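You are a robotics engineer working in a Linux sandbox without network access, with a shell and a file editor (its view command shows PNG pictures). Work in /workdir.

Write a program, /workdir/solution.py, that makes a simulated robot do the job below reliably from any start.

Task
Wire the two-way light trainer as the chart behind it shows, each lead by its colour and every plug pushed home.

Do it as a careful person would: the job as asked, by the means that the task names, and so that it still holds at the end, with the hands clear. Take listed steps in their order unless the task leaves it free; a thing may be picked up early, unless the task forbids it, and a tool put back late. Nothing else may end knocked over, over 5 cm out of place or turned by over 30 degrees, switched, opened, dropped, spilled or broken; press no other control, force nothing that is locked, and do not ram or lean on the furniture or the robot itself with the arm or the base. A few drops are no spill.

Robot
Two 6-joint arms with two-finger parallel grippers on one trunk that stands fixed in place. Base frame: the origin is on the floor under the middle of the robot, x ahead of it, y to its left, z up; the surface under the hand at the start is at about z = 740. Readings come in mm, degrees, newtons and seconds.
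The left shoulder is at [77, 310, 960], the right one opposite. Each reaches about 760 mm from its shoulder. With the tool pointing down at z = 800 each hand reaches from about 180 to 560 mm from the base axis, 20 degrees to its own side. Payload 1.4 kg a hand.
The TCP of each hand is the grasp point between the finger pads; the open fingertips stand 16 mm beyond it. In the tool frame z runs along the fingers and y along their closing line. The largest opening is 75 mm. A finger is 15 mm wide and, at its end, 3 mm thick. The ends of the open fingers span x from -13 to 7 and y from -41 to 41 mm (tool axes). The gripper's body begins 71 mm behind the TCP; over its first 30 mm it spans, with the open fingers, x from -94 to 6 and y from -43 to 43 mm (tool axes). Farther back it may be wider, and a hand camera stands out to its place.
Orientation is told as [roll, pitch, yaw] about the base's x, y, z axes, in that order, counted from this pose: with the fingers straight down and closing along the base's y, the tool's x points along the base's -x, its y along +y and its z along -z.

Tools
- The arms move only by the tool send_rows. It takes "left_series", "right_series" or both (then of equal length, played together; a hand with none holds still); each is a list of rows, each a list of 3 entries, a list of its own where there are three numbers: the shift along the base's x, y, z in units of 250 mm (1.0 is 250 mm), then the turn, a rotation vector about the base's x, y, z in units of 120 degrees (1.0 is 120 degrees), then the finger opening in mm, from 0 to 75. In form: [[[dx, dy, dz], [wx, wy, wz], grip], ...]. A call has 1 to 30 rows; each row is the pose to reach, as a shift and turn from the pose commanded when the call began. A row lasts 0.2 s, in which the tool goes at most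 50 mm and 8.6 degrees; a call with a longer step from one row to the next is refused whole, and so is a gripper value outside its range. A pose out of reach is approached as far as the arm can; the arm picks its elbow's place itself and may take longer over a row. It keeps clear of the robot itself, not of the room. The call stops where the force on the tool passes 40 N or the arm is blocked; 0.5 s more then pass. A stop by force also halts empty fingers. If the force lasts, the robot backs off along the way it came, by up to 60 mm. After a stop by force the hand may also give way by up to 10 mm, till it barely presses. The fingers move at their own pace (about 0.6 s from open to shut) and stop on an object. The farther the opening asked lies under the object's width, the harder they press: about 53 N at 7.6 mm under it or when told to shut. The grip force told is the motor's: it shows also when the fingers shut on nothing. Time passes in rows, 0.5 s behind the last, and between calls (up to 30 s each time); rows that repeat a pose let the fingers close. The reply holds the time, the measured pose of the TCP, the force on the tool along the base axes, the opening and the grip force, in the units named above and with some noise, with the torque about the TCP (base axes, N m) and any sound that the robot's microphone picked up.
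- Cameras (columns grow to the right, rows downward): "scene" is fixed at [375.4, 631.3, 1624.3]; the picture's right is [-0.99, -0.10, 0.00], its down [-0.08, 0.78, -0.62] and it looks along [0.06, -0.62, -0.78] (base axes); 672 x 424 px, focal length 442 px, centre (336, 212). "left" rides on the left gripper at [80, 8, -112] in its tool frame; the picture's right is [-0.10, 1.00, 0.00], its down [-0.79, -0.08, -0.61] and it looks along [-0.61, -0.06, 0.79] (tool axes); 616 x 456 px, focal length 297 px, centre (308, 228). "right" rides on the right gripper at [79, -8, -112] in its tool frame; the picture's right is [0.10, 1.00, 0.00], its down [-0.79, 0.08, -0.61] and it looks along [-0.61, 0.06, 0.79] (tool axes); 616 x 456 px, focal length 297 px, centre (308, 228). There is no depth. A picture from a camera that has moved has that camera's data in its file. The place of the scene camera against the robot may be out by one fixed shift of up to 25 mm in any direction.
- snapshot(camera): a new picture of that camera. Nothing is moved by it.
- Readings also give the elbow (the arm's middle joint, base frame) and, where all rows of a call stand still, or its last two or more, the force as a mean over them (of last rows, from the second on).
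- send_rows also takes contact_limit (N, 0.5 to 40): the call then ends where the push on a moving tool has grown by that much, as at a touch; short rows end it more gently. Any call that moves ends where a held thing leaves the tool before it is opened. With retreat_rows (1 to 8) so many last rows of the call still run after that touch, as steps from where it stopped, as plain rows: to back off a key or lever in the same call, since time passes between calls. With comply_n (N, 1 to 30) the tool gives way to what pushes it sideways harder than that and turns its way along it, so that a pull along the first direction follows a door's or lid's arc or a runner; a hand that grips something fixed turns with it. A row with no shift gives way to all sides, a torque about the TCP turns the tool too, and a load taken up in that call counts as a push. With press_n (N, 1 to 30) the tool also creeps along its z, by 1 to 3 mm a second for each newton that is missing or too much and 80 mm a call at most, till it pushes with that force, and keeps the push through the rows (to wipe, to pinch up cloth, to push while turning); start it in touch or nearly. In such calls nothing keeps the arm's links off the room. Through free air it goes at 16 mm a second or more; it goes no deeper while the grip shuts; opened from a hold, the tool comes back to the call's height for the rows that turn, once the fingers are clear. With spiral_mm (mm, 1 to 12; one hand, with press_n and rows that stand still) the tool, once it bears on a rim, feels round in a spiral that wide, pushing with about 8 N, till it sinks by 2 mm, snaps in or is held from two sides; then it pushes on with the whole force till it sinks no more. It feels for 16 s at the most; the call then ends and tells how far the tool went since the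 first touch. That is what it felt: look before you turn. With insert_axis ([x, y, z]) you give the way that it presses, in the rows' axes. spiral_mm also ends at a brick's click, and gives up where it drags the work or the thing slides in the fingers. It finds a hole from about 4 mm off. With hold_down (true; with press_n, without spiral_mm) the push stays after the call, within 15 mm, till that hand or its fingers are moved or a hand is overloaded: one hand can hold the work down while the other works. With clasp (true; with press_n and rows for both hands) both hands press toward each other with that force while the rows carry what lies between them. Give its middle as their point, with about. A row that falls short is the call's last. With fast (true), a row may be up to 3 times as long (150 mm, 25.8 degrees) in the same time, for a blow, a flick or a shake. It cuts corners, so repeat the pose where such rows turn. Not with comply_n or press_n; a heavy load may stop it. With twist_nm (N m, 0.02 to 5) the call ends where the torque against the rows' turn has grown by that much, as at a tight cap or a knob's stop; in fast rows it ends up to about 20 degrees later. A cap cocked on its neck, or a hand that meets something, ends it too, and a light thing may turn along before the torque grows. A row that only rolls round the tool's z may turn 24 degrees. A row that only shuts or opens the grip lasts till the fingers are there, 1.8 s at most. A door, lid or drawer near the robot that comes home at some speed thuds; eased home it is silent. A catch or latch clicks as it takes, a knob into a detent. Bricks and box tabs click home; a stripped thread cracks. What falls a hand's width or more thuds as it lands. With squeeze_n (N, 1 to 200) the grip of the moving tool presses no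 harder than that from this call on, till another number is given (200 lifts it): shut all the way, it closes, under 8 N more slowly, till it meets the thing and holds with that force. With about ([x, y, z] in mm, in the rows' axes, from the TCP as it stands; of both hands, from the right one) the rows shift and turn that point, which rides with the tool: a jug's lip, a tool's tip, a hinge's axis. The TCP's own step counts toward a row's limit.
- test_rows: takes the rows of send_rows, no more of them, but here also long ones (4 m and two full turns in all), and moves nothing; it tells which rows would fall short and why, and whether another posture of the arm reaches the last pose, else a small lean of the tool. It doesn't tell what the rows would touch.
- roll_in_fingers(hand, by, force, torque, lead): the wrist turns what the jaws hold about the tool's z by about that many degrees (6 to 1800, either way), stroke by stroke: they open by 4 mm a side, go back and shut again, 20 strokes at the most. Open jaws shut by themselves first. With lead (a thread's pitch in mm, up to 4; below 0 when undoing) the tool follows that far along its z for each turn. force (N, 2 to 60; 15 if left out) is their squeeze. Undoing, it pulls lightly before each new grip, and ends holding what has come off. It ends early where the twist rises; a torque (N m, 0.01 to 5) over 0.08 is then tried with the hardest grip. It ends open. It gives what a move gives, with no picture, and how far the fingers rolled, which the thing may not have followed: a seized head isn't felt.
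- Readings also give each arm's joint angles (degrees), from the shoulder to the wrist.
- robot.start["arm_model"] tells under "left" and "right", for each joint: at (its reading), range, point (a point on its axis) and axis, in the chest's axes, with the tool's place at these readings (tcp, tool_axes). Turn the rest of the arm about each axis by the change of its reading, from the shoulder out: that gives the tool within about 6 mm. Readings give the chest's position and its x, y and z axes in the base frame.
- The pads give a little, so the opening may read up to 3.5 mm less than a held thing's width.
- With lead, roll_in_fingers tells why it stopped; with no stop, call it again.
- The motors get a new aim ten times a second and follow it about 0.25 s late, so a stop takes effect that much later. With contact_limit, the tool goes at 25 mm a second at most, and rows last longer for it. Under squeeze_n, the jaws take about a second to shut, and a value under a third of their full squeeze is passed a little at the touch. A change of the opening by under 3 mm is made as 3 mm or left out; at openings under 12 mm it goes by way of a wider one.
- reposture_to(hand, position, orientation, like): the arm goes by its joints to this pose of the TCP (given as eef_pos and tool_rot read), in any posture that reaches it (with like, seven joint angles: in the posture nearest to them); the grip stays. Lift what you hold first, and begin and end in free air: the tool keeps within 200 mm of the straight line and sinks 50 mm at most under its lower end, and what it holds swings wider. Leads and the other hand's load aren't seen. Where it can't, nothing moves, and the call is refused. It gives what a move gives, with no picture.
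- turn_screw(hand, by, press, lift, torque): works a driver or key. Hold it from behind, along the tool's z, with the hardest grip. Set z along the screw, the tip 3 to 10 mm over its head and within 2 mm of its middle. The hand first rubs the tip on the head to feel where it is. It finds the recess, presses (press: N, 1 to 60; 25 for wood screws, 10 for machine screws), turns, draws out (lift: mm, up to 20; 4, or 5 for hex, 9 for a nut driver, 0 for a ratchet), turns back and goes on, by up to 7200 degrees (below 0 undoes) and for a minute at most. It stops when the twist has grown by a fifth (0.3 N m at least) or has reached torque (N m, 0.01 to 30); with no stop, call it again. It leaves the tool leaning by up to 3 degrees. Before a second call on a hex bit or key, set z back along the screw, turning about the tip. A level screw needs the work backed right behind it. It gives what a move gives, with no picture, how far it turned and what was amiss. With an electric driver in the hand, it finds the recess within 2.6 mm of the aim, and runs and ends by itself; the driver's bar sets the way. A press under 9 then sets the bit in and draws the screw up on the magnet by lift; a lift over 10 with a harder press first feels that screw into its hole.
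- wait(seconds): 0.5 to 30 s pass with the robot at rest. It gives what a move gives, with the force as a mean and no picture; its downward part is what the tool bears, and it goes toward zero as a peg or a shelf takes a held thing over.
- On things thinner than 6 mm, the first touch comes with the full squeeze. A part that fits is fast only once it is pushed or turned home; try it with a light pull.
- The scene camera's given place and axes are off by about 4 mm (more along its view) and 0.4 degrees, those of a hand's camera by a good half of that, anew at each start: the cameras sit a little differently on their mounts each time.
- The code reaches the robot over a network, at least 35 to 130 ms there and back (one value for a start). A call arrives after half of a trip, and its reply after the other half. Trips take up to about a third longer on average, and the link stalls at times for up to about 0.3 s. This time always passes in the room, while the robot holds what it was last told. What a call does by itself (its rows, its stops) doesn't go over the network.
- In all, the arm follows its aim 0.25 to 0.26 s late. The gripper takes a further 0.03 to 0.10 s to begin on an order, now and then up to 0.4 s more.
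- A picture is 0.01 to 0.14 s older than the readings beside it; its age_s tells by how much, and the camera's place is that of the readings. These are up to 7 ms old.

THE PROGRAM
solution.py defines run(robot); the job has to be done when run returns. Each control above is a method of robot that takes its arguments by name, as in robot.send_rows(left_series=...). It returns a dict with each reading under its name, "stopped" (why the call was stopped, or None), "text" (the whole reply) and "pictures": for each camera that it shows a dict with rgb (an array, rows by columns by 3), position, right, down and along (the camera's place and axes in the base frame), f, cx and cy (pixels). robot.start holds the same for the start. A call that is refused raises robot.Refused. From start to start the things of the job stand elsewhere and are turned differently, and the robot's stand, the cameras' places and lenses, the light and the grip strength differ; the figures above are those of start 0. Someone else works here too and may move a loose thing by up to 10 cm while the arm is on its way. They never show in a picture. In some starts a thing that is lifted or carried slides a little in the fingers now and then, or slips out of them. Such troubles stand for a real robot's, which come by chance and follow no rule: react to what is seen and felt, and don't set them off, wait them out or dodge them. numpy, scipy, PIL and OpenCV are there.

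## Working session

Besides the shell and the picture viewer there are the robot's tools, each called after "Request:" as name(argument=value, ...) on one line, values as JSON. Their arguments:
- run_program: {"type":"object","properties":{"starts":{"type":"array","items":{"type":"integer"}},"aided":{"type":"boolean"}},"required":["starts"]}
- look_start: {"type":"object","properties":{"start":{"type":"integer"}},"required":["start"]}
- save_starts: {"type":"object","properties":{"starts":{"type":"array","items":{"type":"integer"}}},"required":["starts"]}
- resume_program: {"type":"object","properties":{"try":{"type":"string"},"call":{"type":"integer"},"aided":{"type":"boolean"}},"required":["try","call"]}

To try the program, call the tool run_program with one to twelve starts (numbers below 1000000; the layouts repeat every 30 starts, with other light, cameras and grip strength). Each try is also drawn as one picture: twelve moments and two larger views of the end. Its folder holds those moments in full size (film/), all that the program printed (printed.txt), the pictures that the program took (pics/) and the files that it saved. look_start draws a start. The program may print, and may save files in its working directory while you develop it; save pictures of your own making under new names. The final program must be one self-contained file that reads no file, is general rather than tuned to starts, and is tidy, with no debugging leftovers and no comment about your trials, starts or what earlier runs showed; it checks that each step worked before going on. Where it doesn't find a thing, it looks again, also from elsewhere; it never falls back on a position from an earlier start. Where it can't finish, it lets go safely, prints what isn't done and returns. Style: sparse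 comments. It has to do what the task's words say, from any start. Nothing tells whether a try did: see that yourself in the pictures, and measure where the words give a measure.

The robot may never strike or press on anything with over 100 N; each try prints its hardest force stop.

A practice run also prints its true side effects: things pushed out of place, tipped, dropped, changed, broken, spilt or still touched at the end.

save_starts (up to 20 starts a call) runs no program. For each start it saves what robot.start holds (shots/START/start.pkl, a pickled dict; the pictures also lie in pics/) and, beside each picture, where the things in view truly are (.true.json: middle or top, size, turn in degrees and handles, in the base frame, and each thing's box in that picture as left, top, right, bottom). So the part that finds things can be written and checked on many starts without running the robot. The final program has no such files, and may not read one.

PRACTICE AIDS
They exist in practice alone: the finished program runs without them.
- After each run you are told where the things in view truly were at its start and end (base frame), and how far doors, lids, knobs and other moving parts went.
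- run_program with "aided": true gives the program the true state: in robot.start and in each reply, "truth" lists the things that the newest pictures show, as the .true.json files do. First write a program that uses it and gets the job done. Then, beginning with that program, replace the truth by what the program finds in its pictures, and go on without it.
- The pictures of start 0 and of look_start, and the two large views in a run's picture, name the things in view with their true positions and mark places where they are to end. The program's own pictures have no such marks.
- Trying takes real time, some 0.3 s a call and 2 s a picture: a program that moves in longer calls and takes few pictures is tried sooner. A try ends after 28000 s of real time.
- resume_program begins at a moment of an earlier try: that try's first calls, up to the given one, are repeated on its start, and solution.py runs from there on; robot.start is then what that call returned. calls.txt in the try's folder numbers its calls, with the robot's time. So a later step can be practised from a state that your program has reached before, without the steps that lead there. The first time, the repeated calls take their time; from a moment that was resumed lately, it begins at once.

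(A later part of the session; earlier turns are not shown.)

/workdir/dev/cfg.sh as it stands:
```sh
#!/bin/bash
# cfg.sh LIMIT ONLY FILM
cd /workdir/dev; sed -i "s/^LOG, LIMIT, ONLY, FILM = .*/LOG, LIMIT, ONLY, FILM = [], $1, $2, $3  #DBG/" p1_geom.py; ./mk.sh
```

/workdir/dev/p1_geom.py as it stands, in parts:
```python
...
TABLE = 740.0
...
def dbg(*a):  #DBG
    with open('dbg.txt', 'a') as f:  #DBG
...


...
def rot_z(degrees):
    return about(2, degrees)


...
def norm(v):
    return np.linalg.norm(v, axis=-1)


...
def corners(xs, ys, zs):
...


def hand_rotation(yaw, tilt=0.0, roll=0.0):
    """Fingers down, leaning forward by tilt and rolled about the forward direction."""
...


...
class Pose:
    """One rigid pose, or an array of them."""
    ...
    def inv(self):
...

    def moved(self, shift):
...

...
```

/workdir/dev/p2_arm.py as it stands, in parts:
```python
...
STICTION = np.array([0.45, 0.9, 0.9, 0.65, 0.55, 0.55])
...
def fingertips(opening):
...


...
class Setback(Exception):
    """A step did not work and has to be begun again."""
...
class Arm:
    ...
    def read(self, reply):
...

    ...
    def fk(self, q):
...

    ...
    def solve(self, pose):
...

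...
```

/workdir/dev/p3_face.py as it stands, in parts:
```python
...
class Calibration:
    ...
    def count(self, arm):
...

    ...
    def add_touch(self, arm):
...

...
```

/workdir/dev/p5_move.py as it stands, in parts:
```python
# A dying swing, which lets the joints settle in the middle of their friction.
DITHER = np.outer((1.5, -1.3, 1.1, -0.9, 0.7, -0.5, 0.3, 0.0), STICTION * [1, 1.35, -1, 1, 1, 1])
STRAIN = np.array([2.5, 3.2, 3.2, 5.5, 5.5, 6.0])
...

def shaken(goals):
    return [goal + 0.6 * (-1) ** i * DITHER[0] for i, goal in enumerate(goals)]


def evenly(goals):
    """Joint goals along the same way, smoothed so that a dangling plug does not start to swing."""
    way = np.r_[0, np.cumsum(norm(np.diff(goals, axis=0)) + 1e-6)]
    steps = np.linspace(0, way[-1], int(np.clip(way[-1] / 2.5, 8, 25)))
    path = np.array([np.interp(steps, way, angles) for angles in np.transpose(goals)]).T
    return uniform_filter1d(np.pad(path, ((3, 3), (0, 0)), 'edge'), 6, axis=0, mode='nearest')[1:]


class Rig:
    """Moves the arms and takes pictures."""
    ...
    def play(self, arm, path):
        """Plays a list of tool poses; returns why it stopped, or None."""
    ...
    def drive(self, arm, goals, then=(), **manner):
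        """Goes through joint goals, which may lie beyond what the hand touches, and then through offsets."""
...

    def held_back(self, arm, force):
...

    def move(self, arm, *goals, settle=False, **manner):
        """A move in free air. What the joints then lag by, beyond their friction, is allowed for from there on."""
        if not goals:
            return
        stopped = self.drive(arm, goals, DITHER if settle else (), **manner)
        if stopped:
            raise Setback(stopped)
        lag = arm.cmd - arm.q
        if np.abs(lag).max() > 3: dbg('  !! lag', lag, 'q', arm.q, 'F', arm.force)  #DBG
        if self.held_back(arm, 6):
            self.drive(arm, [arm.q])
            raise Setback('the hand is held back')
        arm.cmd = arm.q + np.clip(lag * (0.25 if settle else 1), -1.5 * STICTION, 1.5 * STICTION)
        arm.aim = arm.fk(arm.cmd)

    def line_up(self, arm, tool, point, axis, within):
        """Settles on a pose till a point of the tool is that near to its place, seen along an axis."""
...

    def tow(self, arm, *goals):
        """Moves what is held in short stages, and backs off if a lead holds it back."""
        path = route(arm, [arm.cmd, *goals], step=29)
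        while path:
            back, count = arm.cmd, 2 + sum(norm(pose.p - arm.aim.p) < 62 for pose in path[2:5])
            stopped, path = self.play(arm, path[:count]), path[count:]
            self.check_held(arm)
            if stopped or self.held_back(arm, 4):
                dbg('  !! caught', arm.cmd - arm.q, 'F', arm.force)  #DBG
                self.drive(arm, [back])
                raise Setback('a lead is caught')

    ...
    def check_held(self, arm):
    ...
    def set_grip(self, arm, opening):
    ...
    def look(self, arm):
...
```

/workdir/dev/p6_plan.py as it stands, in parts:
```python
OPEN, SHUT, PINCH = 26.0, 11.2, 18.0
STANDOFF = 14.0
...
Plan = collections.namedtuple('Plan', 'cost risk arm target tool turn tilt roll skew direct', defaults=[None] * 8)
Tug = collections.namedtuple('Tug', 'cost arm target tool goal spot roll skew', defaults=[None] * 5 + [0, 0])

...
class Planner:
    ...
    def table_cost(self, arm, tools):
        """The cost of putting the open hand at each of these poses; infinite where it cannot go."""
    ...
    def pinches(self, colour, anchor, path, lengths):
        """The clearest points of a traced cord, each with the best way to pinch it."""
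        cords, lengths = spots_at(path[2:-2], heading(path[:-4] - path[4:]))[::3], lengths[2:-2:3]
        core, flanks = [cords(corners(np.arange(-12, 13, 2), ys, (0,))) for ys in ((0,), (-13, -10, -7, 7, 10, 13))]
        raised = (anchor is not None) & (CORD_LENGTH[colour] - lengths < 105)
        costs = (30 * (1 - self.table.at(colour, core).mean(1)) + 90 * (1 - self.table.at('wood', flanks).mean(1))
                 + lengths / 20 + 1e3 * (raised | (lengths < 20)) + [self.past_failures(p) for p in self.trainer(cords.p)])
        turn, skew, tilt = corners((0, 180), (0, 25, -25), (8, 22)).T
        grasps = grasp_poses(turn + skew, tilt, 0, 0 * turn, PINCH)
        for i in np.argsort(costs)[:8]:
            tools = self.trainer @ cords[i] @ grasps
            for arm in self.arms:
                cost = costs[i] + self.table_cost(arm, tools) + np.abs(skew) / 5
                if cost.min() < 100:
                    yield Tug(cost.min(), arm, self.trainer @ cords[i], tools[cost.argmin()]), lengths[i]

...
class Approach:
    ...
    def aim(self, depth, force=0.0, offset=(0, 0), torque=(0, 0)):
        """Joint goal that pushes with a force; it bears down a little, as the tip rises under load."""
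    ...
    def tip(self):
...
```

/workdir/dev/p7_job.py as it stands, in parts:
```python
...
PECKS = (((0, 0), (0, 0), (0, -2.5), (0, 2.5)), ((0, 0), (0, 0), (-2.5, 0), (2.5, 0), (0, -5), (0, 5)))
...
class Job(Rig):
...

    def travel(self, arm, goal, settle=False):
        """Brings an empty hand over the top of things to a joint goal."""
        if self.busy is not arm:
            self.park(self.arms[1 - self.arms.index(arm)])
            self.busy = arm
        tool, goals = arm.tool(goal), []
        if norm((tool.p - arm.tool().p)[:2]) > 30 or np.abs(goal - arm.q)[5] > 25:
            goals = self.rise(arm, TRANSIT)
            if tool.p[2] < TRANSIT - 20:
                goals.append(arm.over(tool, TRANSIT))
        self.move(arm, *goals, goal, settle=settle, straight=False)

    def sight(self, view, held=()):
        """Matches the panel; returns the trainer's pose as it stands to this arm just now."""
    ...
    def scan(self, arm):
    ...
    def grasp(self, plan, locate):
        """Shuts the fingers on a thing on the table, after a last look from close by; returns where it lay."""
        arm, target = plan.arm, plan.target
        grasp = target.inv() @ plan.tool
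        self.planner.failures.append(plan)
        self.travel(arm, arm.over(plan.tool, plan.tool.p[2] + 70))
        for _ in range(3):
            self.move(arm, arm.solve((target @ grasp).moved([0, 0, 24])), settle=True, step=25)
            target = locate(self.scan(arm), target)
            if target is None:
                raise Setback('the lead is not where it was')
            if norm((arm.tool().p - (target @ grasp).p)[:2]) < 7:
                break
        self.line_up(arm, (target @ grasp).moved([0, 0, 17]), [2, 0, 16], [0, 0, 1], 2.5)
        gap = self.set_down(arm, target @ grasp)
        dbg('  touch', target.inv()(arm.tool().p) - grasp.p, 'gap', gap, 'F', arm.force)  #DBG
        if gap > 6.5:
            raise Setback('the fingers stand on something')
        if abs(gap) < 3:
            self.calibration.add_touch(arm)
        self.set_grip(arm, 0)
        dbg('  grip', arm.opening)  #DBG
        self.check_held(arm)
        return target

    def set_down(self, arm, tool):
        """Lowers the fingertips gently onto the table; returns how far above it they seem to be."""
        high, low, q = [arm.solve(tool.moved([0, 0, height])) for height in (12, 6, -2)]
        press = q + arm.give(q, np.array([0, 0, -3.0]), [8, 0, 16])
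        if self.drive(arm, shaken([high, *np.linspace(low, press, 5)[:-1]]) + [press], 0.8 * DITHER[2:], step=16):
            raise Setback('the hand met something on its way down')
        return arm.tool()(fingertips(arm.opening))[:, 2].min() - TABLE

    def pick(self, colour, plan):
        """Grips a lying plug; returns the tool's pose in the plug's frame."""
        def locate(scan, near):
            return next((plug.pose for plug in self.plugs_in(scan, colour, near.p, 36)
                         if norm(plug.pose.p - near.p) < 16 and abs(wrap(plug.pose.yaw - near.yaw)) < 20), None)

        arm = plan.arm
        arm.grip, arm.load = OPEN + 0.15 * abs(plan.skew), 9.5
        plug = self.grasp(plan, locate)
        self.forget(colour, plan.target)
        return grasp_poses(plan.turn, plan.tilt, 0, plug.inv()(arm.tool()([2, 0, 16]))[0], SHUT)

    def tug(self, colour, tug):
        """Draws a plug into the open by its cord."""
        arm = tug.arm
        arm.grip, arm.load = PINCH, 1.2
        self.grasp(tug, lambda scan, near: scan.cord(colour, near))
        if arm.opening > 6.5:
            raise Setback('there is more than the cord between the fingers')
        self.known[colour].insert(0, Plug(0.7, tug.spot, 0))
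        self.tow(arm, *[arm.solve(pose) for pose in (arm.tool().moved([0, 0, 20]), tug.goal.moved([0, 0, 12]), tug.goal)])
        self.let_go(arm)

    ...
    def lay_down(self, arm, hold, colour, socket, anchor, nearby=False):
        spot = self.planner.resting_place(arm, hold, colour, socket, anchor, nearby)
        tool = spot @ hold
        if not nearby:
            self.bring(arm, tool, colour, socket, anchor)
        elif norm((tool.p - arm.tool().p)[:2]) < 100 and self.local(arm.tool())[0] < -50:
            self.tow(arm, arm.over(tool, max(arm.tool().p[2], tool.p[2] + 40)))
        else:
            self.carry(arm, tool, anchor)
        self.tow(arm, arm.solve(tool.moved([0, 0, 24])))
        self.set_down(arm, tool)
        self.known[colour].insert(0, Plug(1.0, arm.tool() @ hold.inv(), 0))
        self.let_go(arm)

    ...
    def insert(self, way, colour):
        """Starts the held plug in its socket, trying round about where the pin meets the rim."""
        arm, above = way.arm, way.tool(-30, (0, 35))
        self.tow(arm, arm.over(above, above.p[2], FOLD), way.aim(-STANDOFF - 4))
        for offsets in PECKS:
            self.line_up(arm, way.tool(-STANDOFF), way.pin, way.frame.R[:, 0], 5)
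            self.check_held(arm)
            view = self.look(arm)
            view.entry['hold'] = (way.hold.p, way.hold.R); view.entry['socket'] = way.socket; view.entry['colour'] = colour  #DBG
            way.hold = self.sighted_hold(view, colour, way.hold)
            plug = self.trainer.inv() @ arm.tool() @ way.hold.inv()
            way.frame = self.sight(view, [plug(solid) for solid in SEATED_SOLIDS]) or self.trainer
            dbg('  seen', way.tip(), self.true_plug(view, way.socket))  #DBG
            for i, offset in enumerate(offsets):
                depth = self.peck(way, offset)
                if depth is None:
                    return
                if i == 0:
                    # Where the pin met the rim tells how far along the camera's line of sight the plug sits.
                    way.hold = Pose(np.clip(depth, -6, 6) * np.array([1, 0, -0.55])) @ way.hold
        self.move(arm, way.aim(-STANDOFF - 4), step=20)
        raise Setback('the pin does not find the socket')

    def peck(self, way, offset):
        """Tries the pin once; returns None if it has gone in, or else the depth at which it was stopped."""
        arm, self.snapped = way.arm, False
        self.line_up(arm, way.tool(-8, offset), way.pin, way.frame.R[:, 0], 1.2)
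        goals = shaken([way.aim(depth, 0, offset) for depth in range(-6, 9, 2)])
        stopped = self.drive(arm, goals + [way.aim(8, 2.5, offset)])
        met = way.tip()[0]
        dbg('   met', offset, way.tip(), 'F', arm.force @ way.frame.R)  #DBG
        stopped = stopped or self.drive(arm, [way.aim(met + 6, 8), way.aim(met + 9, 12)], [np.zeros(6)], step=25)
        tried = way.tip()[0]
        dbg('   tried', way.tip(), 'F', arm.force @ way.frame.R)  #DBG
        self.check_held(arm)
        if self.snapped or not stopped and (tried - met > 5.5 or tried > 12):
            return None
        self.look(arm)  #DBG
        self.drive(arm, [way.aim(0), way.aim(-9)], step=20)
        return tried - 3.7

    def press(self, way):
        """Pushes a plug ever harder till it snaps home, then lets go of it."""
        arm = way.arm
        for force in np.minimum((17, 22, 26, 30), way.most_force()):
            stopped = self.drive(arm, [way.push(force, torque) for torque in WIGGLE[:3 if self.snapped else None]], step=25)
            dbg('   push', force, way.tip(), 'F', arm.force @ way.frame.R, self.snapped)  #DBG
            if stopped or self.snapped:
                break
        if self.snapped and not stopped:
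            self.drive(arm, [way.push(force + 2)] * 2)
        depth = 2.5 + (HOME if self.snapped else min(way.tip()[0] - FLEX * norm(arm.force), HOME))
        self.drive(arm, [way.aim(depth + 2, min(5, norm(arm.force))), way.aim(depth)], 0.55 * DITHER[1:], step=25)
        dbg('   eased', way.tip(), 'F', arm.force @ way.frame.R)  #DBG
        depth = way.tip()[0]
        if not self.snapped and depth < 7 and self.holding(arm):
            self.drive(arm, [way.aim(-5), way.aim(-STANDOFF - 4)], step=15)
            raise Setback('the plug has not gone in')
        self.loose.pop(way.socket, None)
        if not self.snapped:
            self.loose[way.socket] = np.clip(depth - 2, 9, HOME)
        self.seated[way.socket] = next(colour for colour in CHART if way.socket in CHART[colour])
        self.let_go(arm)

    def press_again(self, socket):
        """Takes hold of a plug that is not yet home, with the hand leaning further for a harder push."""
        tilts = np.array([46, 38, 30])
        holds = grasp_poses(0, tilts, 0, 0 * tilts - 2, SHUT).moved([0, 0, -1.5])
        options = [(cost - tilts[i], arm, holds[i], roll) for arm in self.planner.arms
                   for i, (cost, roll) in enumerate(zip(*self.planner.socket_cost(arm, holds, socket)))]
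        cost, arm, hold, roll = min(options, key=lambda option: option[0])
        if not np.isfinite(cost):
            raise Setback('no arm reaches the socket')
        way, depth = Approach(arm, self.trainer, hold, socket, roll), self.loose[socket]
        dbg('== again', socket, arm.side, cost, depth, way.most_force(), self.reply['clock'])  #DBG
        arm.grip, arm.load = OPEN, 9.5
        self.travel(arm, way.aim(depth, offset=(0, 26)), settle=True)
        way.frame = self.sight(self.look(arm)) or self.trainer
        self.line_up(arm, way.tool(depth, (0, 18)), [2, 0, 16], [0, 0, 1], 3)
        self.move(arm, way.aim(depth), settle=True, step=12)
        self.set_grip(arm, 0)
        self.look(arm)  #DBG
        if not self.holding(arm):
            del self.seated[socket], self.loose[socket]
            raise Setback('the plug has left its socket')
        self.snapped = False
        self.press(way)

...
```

```bash
cd /workdir/dev; cat > x_creep.py <<'E'

def run(robot):
    rig = Rig(robot); out = []
    def go(arm, qs, n):
        path = [q for a, b, k in zip([arm.cmd] + qs, qs, n) for q in np.linspace(a, b, k + 1)[1:]]
        rig.play(arm, [arm.fk(q) for q in path])
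        return arm.cmd - arm.q
    for arm in rig.arms:
        other = rig.arms[1 - rig.arms.index(arm)]
        rig.move(other, other.near(other.base + rot_z(35 * other.sign) @ [230, 0, 90], 35 * other.sign, 0), straight=False)
        for x, y, axis in ((440, 0, 0), (400, 200, 0), (450, -130, 0), (330, 150, 2), (480, 0, 2), (640, 300, 2)):
            tool = Pose([x, y * arm.sign, 895], hand_rotation(0, 25))
            step = np.array([1, 0, 0] if axis == 0 else [0, 0, -1.5])
            at = lambda d: arm.solve(tool.moved(d * step))
            try:
                rig.move(arm, at(-14), settle=True, straight=False)
            except Setback as e:
                print(e); continue
            near, goal = at(-9), at(0)
            way = np.sign(goal - near)
            start = near - way * np.maximum(1.3 * np.abs(goal - near), 2.2 * STICTION)
            for variant in 'ABC':
                rig.move(arm, at(-14), settle=True, step=20)
                lag = go(arm, [start, start, near], [2, 1, 4])
                first = arm.fk(arm.q).p - arm.fk(near).p
                if variant == 'B':
                    lag = go(arm, [start, start, near + lag], [2, 1, 4])
                if variant == 'C':
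                    lag = go(arm, [at(-5) + lag], [3])
                go(arm, [goal + lag], [4])
                e = arm.fk(arm.q).p - arm.fk(goal).p
                go(arm, [at(4) + lag], [2])
                dbg(arm.side, x, y, axis, variant, 'first', first, 'end', e, 'on', arm.fk(arm.q).p - arm.fk(at(4)).p, 'lag', lag, 'start', arm.fk(start).p - arm.fk(near).p)
E
cat p1_geom.py p2_arm.py p5_move.py x_creep.py | sed 's/^LOG, LIMIT, ONLY, FILM = .*/LOG, LIMIT, ONLY, FILM = [], 5000, (), False/' > ../solution.py; python3 -m py_compile ../solution.py
```

```text
(no output)
```

Request:
run_program(starts=[7,27])

```text
start 7: the program ran to its end; ended at 224 s after 122 calls; force stops 0; side effects: none; picture: runs/019_start7/film.png
truly, at the start (base frame, mm): brown patch lead middle [639.0, 460.0, 743.0]; brown plug middle [640.0, 355.0, 746.0], turned 168.0 degrees; brown plug middle [595.0, 364.0, 746.0], turned 168.0 degrees; black patch lead middle [537.0, -435.0, 743.0]; black plug middle [500.0, -336.0, 746.0], turned 8.0 degrees; black plug middle [545.0, -329.0, 746.0], turned 8.0 degrees; grey patch lead middle [446.0, 441.0, 743.0]; grey plug middle [481.0, 341.0, 746.0], turned -173.0 degrees; grey plug middle [436.0, 336.0, 746.0], turned -173.0 degrees; orange patch lead middle [373.0, -404.0, 743.0]; orange plug middle [372.0, -298.0, 746.0], turned -12.0 degrees; orange plug middle [417.0, -309.0, 746.0], turned -11.0 degrees; blue patch lead middle [368.0, -364.0, 743.0]; blue plug middle [388.0, -210.0, 746.0], turned -15.0 degrees; blue plug middle [433.0, -223.0, 746.0], turned -16.0 degrees; green patch lead middle [392.0, 398.0, 742.0]
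truly, at the end (base frame, mm): brown patch lead middle [639.0, 460.0, 743.0]; brown plug middle [640.0, 355.0, 746.0], turned 168.0 degrees; brown plug middle [595.0, 364.0, 746.0], turned 168.0 degrees; black patch lead middle [537.0, -435.0, 743.0]; black plug middle [500.0, -336.0, 746.0], turned 8.0 degrees; black plug middle [545.0, -329.0, 746.0], turned 8.0 degrees; grey patch lead middle [446.0, 441.0, 743.0]; grey plug middle [481.0, 341.0, 746.0], turned -173.0 degrees; grey plug middle [436.0, 336.0, 746.0], turned -173.0 degrees; orange patch lead middle [373.0, -404.0, 743.0]; orange plug middle [372.0, -298.0, 746.0], turned -12.0 degrees; orange plug middle [417.0, -309.0, 746.0], turned -11.0 degrees; blue patch lead middle [368.0, -364.0, 743.0]; blue plug middle [388.0, -210.0, 746.0], turned -15.0 degrees; blue plug middle [433.0, -223.0, 746.0], turned -16.0 degrees; green patch lead middle [392.0, 398.0, 742.0]
a pose is out of reach
a pose is out of reach
a pose is out of reach
a pose is out of reach

start 27: the program ran to its end; ended at 227 s after 122 calls; force stops 0; side effects: none; picture: runs/019_start27/film.png
truly, at the start (base frame, mm): brown patch lead middle [677.0, 391.0, 743.0]; brown plug middle [704.0, 288.0, 746.0], turned -178.0 degrees; brown plug middle [658.0, 287.0, 746.0], turned -178.0 degrees; black patch lead middle [707.0, -405.0, 743.0]; black plug middle [644.0, -320.0, 746.0], turned 24.0 degrees; black plug middle [686.0, -301.0, 746.0], turned 24.0 degrees; grey patch lead middle [428.0, 378.0, 743.0]; grey plug middle [465.0, 279.0, 746.0], turned -147.0 degrees; orange patch lead middle [543.0, -451.0, 743.0]; orange plug middle [467.0, -380.0, 746.0], turned 34.0 degrees; orange plug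 middle [505.0, -353.0, 746.0], turned 35.0 degrees; blue patch lead middle [392.0, -253.0, 742.0]; blue plug middle [388.0, -98.0, 746.0], turned -7.0 degrees; blue plug middle [434.0, -103.0, 746.0], turned -7.0 degrees; green patch lead middle [396.0, 220.0, 742.0]; green plug middle [417.0, 51.0, 746.0], turned 180.0 degrees
truly, at the end (base frame, mm): brown patch lead middle [677.0, 391.0, 743.0]; brown plug middle [704.0, 288.0, 746.0], turned -178.0 degrees; brown plug middle [658.0, 287.0, 746.0], turned -178.0 degrees; grey patch lead middle [428.0, 378.0, 743.0]; grey plug middle [465.0, 279.0, 746.0], turned -147.0 degrees; blue patch lead middle [392.0, -253.0, 742.0]; green patch lead middle [396.0, 220.0, 742.0]; green plug middle [417.0, 51.0, 746.0], turned 180.0 degrees; green plug middle [371.0, 52.0, 746.0], turned 180.0 degrees; wiring chart middle [786.0, -4.0, 873.0], turned -102.0 degrees; brown banded coil middle [430.0, 544.0, 766.0], turned -90.0 degrees; grey banded coil middle [438.0, 632.0, 766.0], turned -90.0 degrees; wing nut middle [502.0, 525.0, 749.0], turned -90.0 degrees; wing nut middle [550.0, 525.0, 749.0], turned -82.0 degrees; black banded coil middle [434.0, 720.0, 766.0], turned -90.0 degrees; iron yoke middle [530.0, 650.0, 751.0], turned -88.0 degrees
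a pose is out of reach
a pose is out of reach
a pose is out of reach
a pose is out of reach
```

```bash
cd /workdir/runs; cat 019_start*/dbg.txt | grep -v '!!' | sed 's/, /,/g; s/\.0\b//g' | awk '{ if ($5!="A") {$12="";$13="";$14="";$15=""}; print}' | cut -c1-150
```

```text
left 440 0 0 A first [-0.3,-2.4,5.5] end [-0.1,1.7,0] on [0.4,1.8,-0.8] lag [-0.3,1.1,-0.7,0.8,-0.4,-0.6] start [-9.3,1.2,0.4]
left 440 0 0 B first [-0.6,-2.2,5.6] end [-0,0.4,-0.1] on [0.1,0.4,0.4]    
left 440 0 0 C first [0.1,-1.9,6.4] end [0.5,-1.5,-0.4] on [0.6,-1.8,0.1]    
left 400 200 0 A first [-2.3,0.2,1.2] end [0.2,-0.3,-0.9] on [0.1,-0.3,-0.9] lag [-0.3,0.9,-0.8,0.3,-0.5,-0.5] start [-6.9,-1.1,1]
left 400 200 0 B first [-0.9,0.5,1.3] end [1.1,-0.4,0.6] on [0.9,-0.4,0.4]    
left 400 200 0 C first [-1.8,0.2,0.7] end [1.5,-0.7,0.9] on [0.6,-0.2,1.4]    
left 330 150 2 A first [0.9,-0.7,5] end [0,0.4,0.5] on [0.3,0.1,0.1] lag [-0.2,0.7,0.3,-0.3,-0.4,-0.3] start [-1.5,-2.1,21.3]
left 330 150 2 B first [1.9,-0.9,5.2] end [-0.5,0.3,0.3] on [-0.6,0.3,0.1]    
left 330 150 2 C first [1.5,-0.1,4.9] end [-0.7,0.2,0.1] on [-0.7,-0.4,-0.6]    
left 480 0 2 A first [-1.6,-2.1,-6.7] end [0.8,0.6,0.1] on [0.5,1,0.6] lag [-0.3,-0.8,-0,0.2,0,0.3] start [-9.3,-7.5,0.4]
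left 480 0 2 B first [-1.5,-1.8,-6.4] end [1.5,-0.1,3.2] on [1.4,0.5,4]    
left 480 0 2 C first [-1.9,-1.7,-4.6] end [0.6,0.1,1.6] on [0.6,0.1,2.9]    
right 440 0 0 A first [0.1,2.2,6.5] end [-1,-1.5,-1.1] on [0.4,-0.9,-1.6] lag [-0.3,0.8,-0.1,0.2,-0.5,-0.5] start [-9.3,-1.2,0.4]
right 440 0 0 B first [0,0.7,5.7] end [0.6,-0.4,-0.9] on [-0,0.1,-0.4]    
right 440 0 0 C first [0.2,1.7,6.5] end [-0.5,0.6,-0.1] on [-0.3,1.1,-0.2]    
right 400 200 0 A first [-1.4,-0.3,-0.1] end [-0.2,1.3,0.5] on [0.7,1.1,1.2] lag [-0,0.5,-0.7,0.5,-0,-0.1] start [-6.9,1.1,1]
right 400 200 0 B first [-1.9,-0.2,0.4] end [1.5,-0,0.5] on [1.7,0.2,1.2]    
right 400 200 0 C first [-2,0.9,0.7] end [0.5,1,0.9] on [-0.1,0.4,0.4]    
right 330 150 2 A first [1.2,1,4.7] end [0.3,1,0.4] on [0.1,0.7,-0.2] lag [-0.2,0.6,0.4,-0.3,-0.5,-0.5] start [-1.5,2.1,21.3]
right 330 150 2 B first [1,1.3,5.7] end [0.3,-0,0.3] on [-0.1,-0,-0.3]    
right 330 150 2 C first [1.4,1.3,5.2] end [-0.3,-0.1,-1] on [0.5,-0.4,-0.6]    
right 480 0 2 A first [-2.7,3,-4.2] end [-0.1,-0.2,-0.6] on [-0.6,-0.4,-0.8] lag [-0.3,-0.8,0.6,-0.5,0.7,0.5] start [-9.3,7.5,0.4]
right 480 0 2 B first [-1.8,3.1,-1.3] end [0.1,-0.4,0.2] on [0.8,0.3,1.4]    
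right 480 0 2 C first [-2.7,2.9,-5.2] end [0.5,0.5,2.8] on [0.7,-0.7,1.6]    
left 440 0 0 A first [-1.9,0.3,0.6] end [0.3,-0.9,4.8] on [0.3,-1.5,5] lag [-0.3,0.7,-1.2,0.7,-0.5,-0.3] start [-9.3,1.2,0.4]
left 440 0 0 B first [-0.1,-2.1,6.5] end [0,-0.8,0.8] on [-0.1,-1.8,-0.1]    
left 440 0 0 C first [-1.3,-1.2,5.3] end [-0.4,0.8,-0.3] on [0.3,0.7,-0.4]    
left 400 200 0 A first [-3.3,-0.5,0.9] end [1.2,0.5,0.1] on [0.8,0.5,0] lag [-0.3,1.2,-1.2,0.6,-0.2,-0.5] start [-6.9,-1.1,1]
left 400 200 0 B first [-1.1,-1.6,0.5] end [-0,0.4,-0.6] on [-0.3,-0.2,-0.3]    
left 400 200 0 C first [-1.1,-0.3,1.1] end [-0.3,-0.9,0.1] on [-0.3,-1,0.4]    
left 330 150 2 A first [1.4,-1.7,6.2] end [-0.7,0.4,-0.5] on [-0.2,0,-1] lag [-0.3,0.5,0.8,-0.7,-0.4,-0.4] start [-1.5,-2.1,21.3]
left 330 150 2 B first [1.1,-2.4,6.3] end [0.1,1,0.8] on [0.1,1.3,0.3]    
left 330 150 2 C first [-0.3,-2.8,5.6] end [-0.3,1.2,-1.3] on [-0,2.1,0.2]    
left 480 0 2 A first [0.6,1.9,-3.7] end [0.3,0,0.1] on [1.1,-0.9,2.7] lag [0.1,-0.6,0.4,-0.4,-0.4,-0.3] start [5.1,10.8,1.1]
left 480 0 2 B first [1.2,3.4,-2.5] end [-0.9,0.6,-0.4] on [-0.7,-0.7,1.6]    
left 480 0 2 C first [0.5,2.5,-6.4] end [-0,-0.2,-1] on [0.3,-0.4,1.4]    
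right 440 0 0 A first [-0.6,2,3.5] end [-0.1,-0.4,2] on [0.7,-0.5,2.1] lag [-0.4,0.8,-0.6,0.7,-0.5,-0.4] start [-9.3,-1.2,0.4]
right 440 0 0 B first [-1.2,0.6,3.3] end [0.6,-0.4,-0.6] on [0.5,-1.9,0]    
right 440 0 0 C first [-0,2.2,3.7] end [0.2,0.5,0.2] on [-0.8,-0.7,0.4]    
right 400 200 0 A first [-0.5,1.3,1.8] end [-1,-1,0.1] on [-0.9,-0.2,-0.1] lag [-0.3,0.5,-0.3,0.1,-0.4,-0.7] start [-6.9,1.1,1]
right 400 200 0 B first [1,1.1,2.4] end [-2.3,-1.6,-0.8] on [-1.8,-1.3,-0.7]    
right 400 200 0 C first [-1.2,1.1,2.2] end [0.9,0.3,0.9] on [0.3,0.7,0.6]    
right 330 150 2 A first [0.7,0.7,5.5] end [-0.9,0.6,-0.2] on [-0,0.4,-0.3] lag [-0.3,0.5,0.7,-0.8,-0.5,-0.5] start [-1.5,2.1,21.3]
right 330 150 2 B first [1.8,0.6,5.2] end [1.5,0.3,1.6] on [0.8,-0,0.4]    
right 330 150 2 C first [2.1,0.9,6] end [0.9,-0.5,0.2] on [0.9,-0.5,0.8]    
right 480 0 2 A first [-1.8,3.4,-2.5] end [-1.3,-1.5,-5.1] on [-0.9,-1.1,-3.3] lag [-0.3,-1,1.3,-0.9,0.5,0.2] start [-9.3,7.5,0.3]
right 480 0 2 B first [-3,1,-5.6] end [0.7,-0.3,-0.8] on [1.8,0.5,2.3]    
right 480 0 2 C first [-1.4,2.9,-1.9] end [0.1,-0.1,3.2] on [1.2,0.5,2.3]    
```

```bash
cd /workdir/dev; mkdir -p old/b17 && cp p[1-9]*_*.py old/b17/ && python3 - <<'E'
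import re
def sub(f, a, b):
    s=open(f).read(); assert s.count(a)==1,(f,a,s.count(a)); open(f,'w').write(s.replace(a,b))
def cut(f, a, b, new):
    s=open(f).read(); i=s.index(a); j=s.index(b,i); open(f,'w').write(s[:i]+new+s[j:])
f='p5_move.py'
cut(f,'def shaken','def evenly','')
cut(f,'    def move(','    def tow(','''    def go(self, arm, goals, **manner):
        """A move that is meant to touch nothing; returns how far the joints then lag."""
        stopped = self.drive(arm, goals, **manner)
        if stopped:
            raise Setback(stopped)
        if np.abs(arm.cmd - arm.q).max() > 3: dbg('  !! lag', arm.cmd - arm.q, 'q', arm.q, 'F', arm.force)  #DBG
        if self.held_back(arm, 6):
            self.drive(arm, [arm.q])
            raise Setback('the hand is held back')
        return arm.cmd - arm.q

    def move(self, arm, *goals, **manner):
        """A move in free air. What the joints then lag by, beyond their friction, is allowed for from there on."""
        if goals:
            lag = self.go(arm, goals, **manner)
            arm.cmd = arm.q + np.clip(lag, -1.5 * STICTION, 1.5 * STICTION)
            arm.aim = arm.fk(arm.cmd)

    def creep(self, arm, near, goal, within):
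        """Comes up to near with each joint already turning towards goal; returns their lag, which then stays the same."""
        way, line = np.sign(goal - near), arm.fk(goal).p - arm.fk(near).p
        run, lag = way * np.maximum(0.6 * np.abs(goal - near) + STICTION, 2.8 * STICTION), 0.7 * way * STICTION
        for i in range(4):
            lag = self.go(arm, [near + lag - share * run for share in (1, 1, 0.75, 0.5, 0.25, 0)], step=20)
            if i and norm(np.cross(arm.fk(arm.q).p - arm.fk(near).p, line)) < within * norm(line):
                break
        dbg('    crept', i + 1, arm.fk(arm.q).p - arm.fk(near).p)  #DBG
        return lag

''')
sub(f,"DITHER = np.outer((1.5, -1.3, 1.1, -0.9, 0.7, -0.5, 0.3, 0.0)","DITHER = np.outer((-0.7, 0.6, -0.5, 0.4, -0.3, 0.15, 0.0)")
f='p7_job.py'
sub(f,'def travel(self, arm, goal, settle=False):','def travel(self, arm, goal):')
sub(f,'goal, settle=settle, straight=False)','goal, straight=False)')
cut(f,"        for _ in range(3):\n            self.move(arm, arm.solve((target @ grasp)","    def pick(",'''        for _ in range(3):
            self.move(arm, arm.solve((target @ grasp).moved([0, 0, 26])), step=25)
            target = locate(self.scan(arm), target)
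            if target is None:
                raise Setback('the lead is not where it was')
            gap = self.set_down(arm, target @ grasp)
            dbg('  touch', target.inv()(arm.tool().p) - grasp.p, 'gap', gap, 'F', arm.force)  #DBG
            if gap > 6.5:
                raise Setback('the fingers stand on something')
            if gap < 3:
                self.calibration.add_touch(arm)
            # A table that is lower than expected means that the look was misread.
            if gap > -3.5:
                break
        self.set_grip(arm, 0)
        dbg('  grip', arm.opening)  #DBG
        self.check_held(arm)
        return target

    def set_down(self, arm, tool):
        """Lowers the fingertips gently onto the table; returns how far above it they seem to be."""
        high, low = arm.solve(tool.moved([0, 0, 22])), arm.solve(tool)
        lag = self.creep(arm, high, low, 2.5)
        if self.drive(arm, [low + lag + (high - low) * height / 22 for height in (16, 10, 5, 0, -5, -9)]):
            raise Setback('the hand met something on its way down')
        return arm.tool()(fingertips(arm.opening))[:, 2].min() - TABLE

''')
sub(f,"        self.tow(arm, arm.solve(tool.moved([0, 0, 24])))\n","        self.tow(arm, arm.solve(tool.moved([0, 0, 35])))\n")
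sub(f,"way.aim(-STANDOFF - 4))\n        for offsets in PECKS:\n            self.line_up(arm, way.tool(-STANDOFF), way.pin, way.frame.R[:, 0], 5)\n",
      "way.aim(-STANDOFF - 10))\n        for offsets in PECKS:\n            self.move(arm, way.aim(-STANDOFF), step=6)\n")
cut(f,"        self.line_up(arm, way.tool(-8, offset)","        met = way.tip()","""        lag = self.creep(arm, way.aim(-9, 0, offset), way.aim(4, 0, offset), 1.2)
        goals = [way.aim(depth, 0, offset) for depth in (-6, -3, 0, 3, 6, 9)] + [way.aim(10, 2, offset)]
        stopped = self.drive(arm, goals + lag)
""")
sub(f,"[way.aim(met + 6, 8), way.aim(met + 9, 12)], [np.zeros(6)], step=25)","[way.aim(met + 7, force) + lag for force in (7, 11, 11)], step=25)")
sub(f,"[way.aim(0), way.aim(-9)], step=20)","[way.aim(0), way.aim(-STANDOFF - 4)], step=20)")
sub(f,"        self.move(arm, way.aim(-STANDOFF - 4), step=20)\n        raise Setback('the pin","        raise Setback('the pin")
sub(f,"0.55 * DITHER[1:], step=25)","DITHER, step=25)")
cut(f,"        self.travel(arm, way.aim(depth, offset=(0, 26)), settle=True)","        self.set_grip(arm, 0)\n        self.look(arm)  #DBG","""        self.travel(arm, way.aim(depth, offset=(0, 30)))
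        way.frame = self.sight(self.look(arm)) or self.trainer
        goals = [way.aim(depth, offset=(0, height)) for height in (22, 16, 10, 5, 0)]
        self.go(arm, goals[1:] + self.creep(arm, goals[0], goals[-1], 2.5))
""")
f='p6_plan.py'
sub(f,"corners((0, 180), (0, 25, -25), (8, 22)).T","corners((0, 180), (0, 22, -22, 44, -44), (8, 22, 36)).T")
sub(f,"self.table_cost(arm, tools) + np.abs(skew) / 5","self.table_cost(arm, tools) + skew ** 2 / 120 + tilt / 12")
sub(f,"yield Tug(cost.min(), arm, self.trainer @ cords[i], tools[cost.argmin()]), lengths[i]","best = cost.argmin()\n                    yield Tug(cost[best], arm, self.trainer @ cords[i], tools[best], skew[best]), lengths[i]")
sub(f,"'cost arm target tool goal spot roll skew', defaults=[None] * 5 + [0, 0])","'cost arm target tool skew goal spot roll', defaults=[None] * 6 + [0])")
sub('p7_job.py',"arm.grip, arm.load = PINCH, 1.2","arm.grip, arm.load = PINCH + 0.15 * abs(tug.skew), 1.2")
E
grep -n "settle\|line_up\|shaken" p[1-9]*_*.py; ./cfg.sh 330 "('black','blue')" False
```

```text
p5_move.py:3:# A dying swing, which lets the joints settle in the middle of their friction.
1748 ../solution.py
```

Request:
run_program(starts=[9,27,0,17], aided=true)

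```text
start 9: the program ran to its end; ended at 330 s after 212 calls; force stops 0; side effects: tw black lead b is still touched; picture: runs/020_start9/film.png
truly, at the start (base frame, mm): brown patch lead middle [573.0, 340.0, 744.0]; brown plug middle [607.0, 234.0, 746.0], turned -171.0 degrees; brown plug middle [569.0, 243.0, 746.0], turned -166.0 degrees; black patch lead middle [543.0, -560.0, 743.0]; black plug middle [583.0, -462.0, 746.0], turned -35.0 degrees; black plug middle [620.0, -488.0, 746.0], turned -35.0 degrees; grey patch lead middle [518.0, 332.0, 744.0]; grey plug middle [517.0, 232.0, 746.0], turned 166.0 degrees; grey plug middle [479.0, 230.0, 746.0], turned 170.0 degrees; orange patch lead middle [452.0, -582.0, 743.0]; orange plug middle [415.0, -484.0, 746.0], turned 8.0 degrees; orange plug middle [461.0, -477.0, 746.0], turned 8.0 degrees; blue patch lead middle [443.0, -334.0, 742.0]; blue plug middle [408.0, -190.0, 746.0], turned 18.0 degrees; blue plug middle [452.0, -176.0, 746.0], turned 18.0 degrees; green patch lead middle [397.0, 237.0, 742.0]
truly, at the end (base frame, mm): brown patch lead middle [573.0, 340.0, 744.0]; brown plug middle [607.0, 234.0, 746.0], turned -171.0 degrees; brown plug middle [569.0, 243.0, 746.0], turned -166.0 degrees; black patch lead middle [352.0, -107.0, 795.0]; black plug middle [463.0, -147.0, 780.0], turned -90.0 degrees; black plug middle [384.0, -8.0, 837.0], turned -128.0 degrees; grey patch lead middle [518.0, 332.0, 744.0]; grey plug middle [517.0, 232.0, 746.0], turned 166.0 degrees; grey plug middle [479.0, 230.0, 746.0], turned 170.0 degrees; orange patch lead middle [452.0, -582.0, 743.0]; orange plug middle [415.0, -484.0, 746.0], turned 8.0 degrees; orange plug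 middle [461.0, -477.0, 746.0], turned 8.0 degrees; blue patch lead middle [360.0, -118.0, 765.0]; blue plug middle [463.0, 69.0, 780.0], turned -90.0 degrees; blue plug middle [463.0, -309.0, 780.0], turned -90.0 degrees; green patch lead middle [396.0, 237.0, 742.0]
TimeoutError
Not done: green to socket 1, green to socket 12, brown to socket 3, brown to socket 4, black to socket 5, grey to socket 6, grey to socket 8, orange to socket 9, orange to socket 10

start 27: the program ran to its end; ended at 331 s after 215 calls; force stops 0; side effects: none; picture: runs/020_start27/film.png
truly, at the start (base frame, mm): brown patch lead middle [677.0, 391.0, 743.0]; brown plug middle [704.0, 288.0, 746.0], turned -178.0 degrees; brown plug middle [658.0, 287.0, 746.0], turned -178.0 degrees; black patch lead middle [707.0, -405.0, 743.0]; black plug middle [644.0, -320.0, 746.0], turned 24.0 degrees; black plug middle [686.0, -301.0, 746.0], turned 24.0 degrees; grey patch lead middle [428.0, 378.0, 743.0]; grey plug middle [465.0, 279.0, 746.0], turned -147.0 degrees; orange patch lead middle [543.0, -451.0, 743.0]; orange plug middle [467.0, -380.0, 746.0], turned 34.0 degrees; orange plug middle [505.0, -353.0, 746.0], turned 35.0 degrees; blue patch lead middle [392.0, -253.0, 742.0]; blue plug middle [388.0, -98.0, 746.0], turned -7.0 degrees; blue plug middle [434.0, -103.0, 746.0], turned -7.0 degrees; green patch lead middle [396.0, 220.0, 742.0]; green plug middle [417.0, 51.0, 746.0], turned 180.0 degrees
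truly, at the end (base frame, mm): brown patch lead middle [677.0, 391.0, 743.0]; black patch lead middle [387.0, -22.0, 754.0]; black plug middle [513.0, 43.0, 780.0], turned -90.0 degrees; grey patch lead middle [428.0, 378.0, 743.0]; grey plug middle [504.0, 304.0, 746.0], turned -147.0 degrees; grey plug middle [465.0, 279.0, 746.0], turned -147.0 degrees; blue patch lead middle [404.0, -18.0, 762.0]; blue plug middle [513.0, 169.0, 780.0], turned -90.0 degrees; green patch lead middle [396.0, 220.0, 742.0]; green plug middle [417.0, 51.0, 746.0], turned 180.0 degrees; green plug middle [371.0, 52.0, 746.0], turned 180.0 degrees; wiring chart middle [786.0, -4.0, 873.0], turned -102.0 degrees; brown banded coil middle [430.0, 544.0, 766.0], turned -90.0 degrees; grey banded coil middle [438.0, 632.0, 766.0], turned -90.0 degrees; black banded coil middle [434.0, 720.0, 766.0], turned -90.0 degrees; iron yoke middle [530.0, 650.0, 751.0], turned -88.0 degrees
TimeoutError
Not done: green to socket 1, green to socket 12, brown to socket 3, brown to socket 4, black to socket 7, grey to socket 6, grey to socket 8, orange to socket 9, orange to socket 10

start 0: the program ran to its end; ended at 270 s after 169 calls; force stops 0; side effects: none; picture: runs/020_start0/film.png
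truly, at the start (base frame, mm): brown patch lead middle [591.0, 377.0, 743.0]; brown plug middle [645.0, 285.0, 746.0], turned -162.0 degrees; brown plug middle [601.0, 272.0, 746.0], turned -162.0 degrees; black patch lead middle [707.0, -410.0, 743.0]; black plug middle [631.0, -336.0, 746.0], turned 33.0 degrees; black plug middle [670.0, -311.0, 746.0], turned 33.0 degrees; grey patch lead middle [441.0, 335.0, 743.0]; grey plug middle [451.0, 230.0, 746.0], turned 173.0 degrees; grey plug middle [405.0, 235.0, 746.0], turned 173.0 degrees; orange patch lead middle [432.0, -529.0, 743.0]; orange plug middle [429.0, -424.0, 746.0], turned -11.0 degrees; orange plug middle [474.0, -432.0, 746.0], turned -11.0 degrees; blue patch lead middle [347.0, -427.0, 742.0]; blue plug middle [360.0, -273.0, 746.0], turned -13.0 degrees; blue plug middle [404.0, -283.0, 746.0], turned -13.0 degrees; green patch lead middle [366.0, 242.0, 742.0]
truly, at the end (base frame, mm): brown patch lead middle [591.0, 377.0, 743.0]; brown plug middle [645.0, 285.0, 746.0], turned -162.0 degrees; brown plug middle [601.0, 272.0, 746.0], turned -162.0 degrees; black patch lead middle [705.0, -411.0, 743.0]; black plug middle [651.0, -327.0, 746.0], turned 17.0 degrees; black plug middle [670.0, -311.0, 746.0], turned 32.0 degrees; grey patch lead middle [441.0, 335.0, 743.0]; grey plug middle [451.0, 230.0, 746.0], turned 173.0 degrees; grey plug middle [405.0, 235.0, 746.0], turned 173.0 degrees; orange patch lead middle [432.0, -529.0, 743.0]; orange plug middle [429.0, -424.0, 746.0], turned -11.0 degrees; orange plug middle [474.0, -432.0, 746.0], turned -11.0 degrees; blue patch lead middle [355.0, -70.0, 758.0]; blue plug middle [463.0, 119.0, 780.0], turned -90.0 degrees; blue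 plug middle [463.0, -259.0, 780.0], turned -90.0 degrees; green patch lead middle [366.0, 242.0, 742.0]
Not done: green to socket 1, green to socket 12, brown to socket 3, brown to socket 4, black to socket 5, black to socket 7, grey to socket 6, grey to socket 8, orange to socket 9, orange to socket 10

start 17: the program ran to its end; ended at 287 s after 212 calls; force stops 0; side effects: none; picture: runs/020_start17/film.png
truly, at the start (base frame, mm): brown patch lead middle [743.0, -177.0, 743.0]; brown plug middle [691.0, -269.0, 746.0], turned 138.0 degrees; brown plug middle [657.0, -238.0, 746.0], turned 138.0 degrees; black patch lead middle [151.0, -754.0, 743.0]; black plug middle [211.0, -667.0, 746.0], turned -48.0 degrees; black plug middle [242.0, -702.0, 746.0], turned -48.0 degrees; grey patch lead middle [623.0, -79.0, 743.0]; grey plug middle [627.0, -185.0, 746.0], turned 169.0 degrees; grey plug middle [581.0, -176.0, 746.0], turned 169.0 degrees; orange patch lead middle [82.0, -694.0, 743.0]; orange plug middle [148.0, -613.0, 746.0], turned -52.0 degrees; orange plug middle [177.0, -649.0, 746.0], turned -52.0 degrees; blue patch lead middle [175.0, -515.0, 742.0]; blue plug middle [271.0, -393.0, 746.0], turned -47.0 degrees; blue plug middle [302.0, -426.0, 746.0], turned -47.0 degrees; green patch lead middle [622.0, -143.0, 745.0]
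truly, at the end (base frame, mm): brown patch lead middle [743.0, -177.0, 743.0]; brown plug middle [691.0, -269.0, 746.0], turned 138.0 degrees; brown plug middle [657.0, -238.0, 746.0], turned 138.0 degrees; black patch lead middle [327.0, -335.0, 768.0]; black plug middle [365.0, -431.0, 780.0], turned 169.0 degrees; black plug middle [428.0, -368.0, 780.0], turned -135.0 degrees; grey patch lead middle [623.0, -79.0, 743.0]; grey plug middle [627.0, -185.0, 746.0], turned 169.0 degrees; grey plug middle [581.0, -176.0, 746.0], turned 169.0 degrees; orange patch lead middle [82.0, -694.0, 743.0]; orange plug middle [148.0, -613.0, 746.0], turned -52.0 degrees; orange plug middle [177.0, -649.0, 746.0], turned -51.0 degrees; blue patch lead middle [315.0, -275.0, 747.0]; blue plug middle [517.0, -279.0, 780.0], turned -135.0 degrees; blue plug middle [210.0, -476.0, 746.0], turned 172.0 degrees; green patch lead middle [622.0, -143.0, 745.0]
Not done: green to socket 1, green to socket 12, blue to socket 11, brown to socket 3, brown to socket 4, grey to socket 6, grey to socket 8, orange to socket 9, orange to socket 10
```

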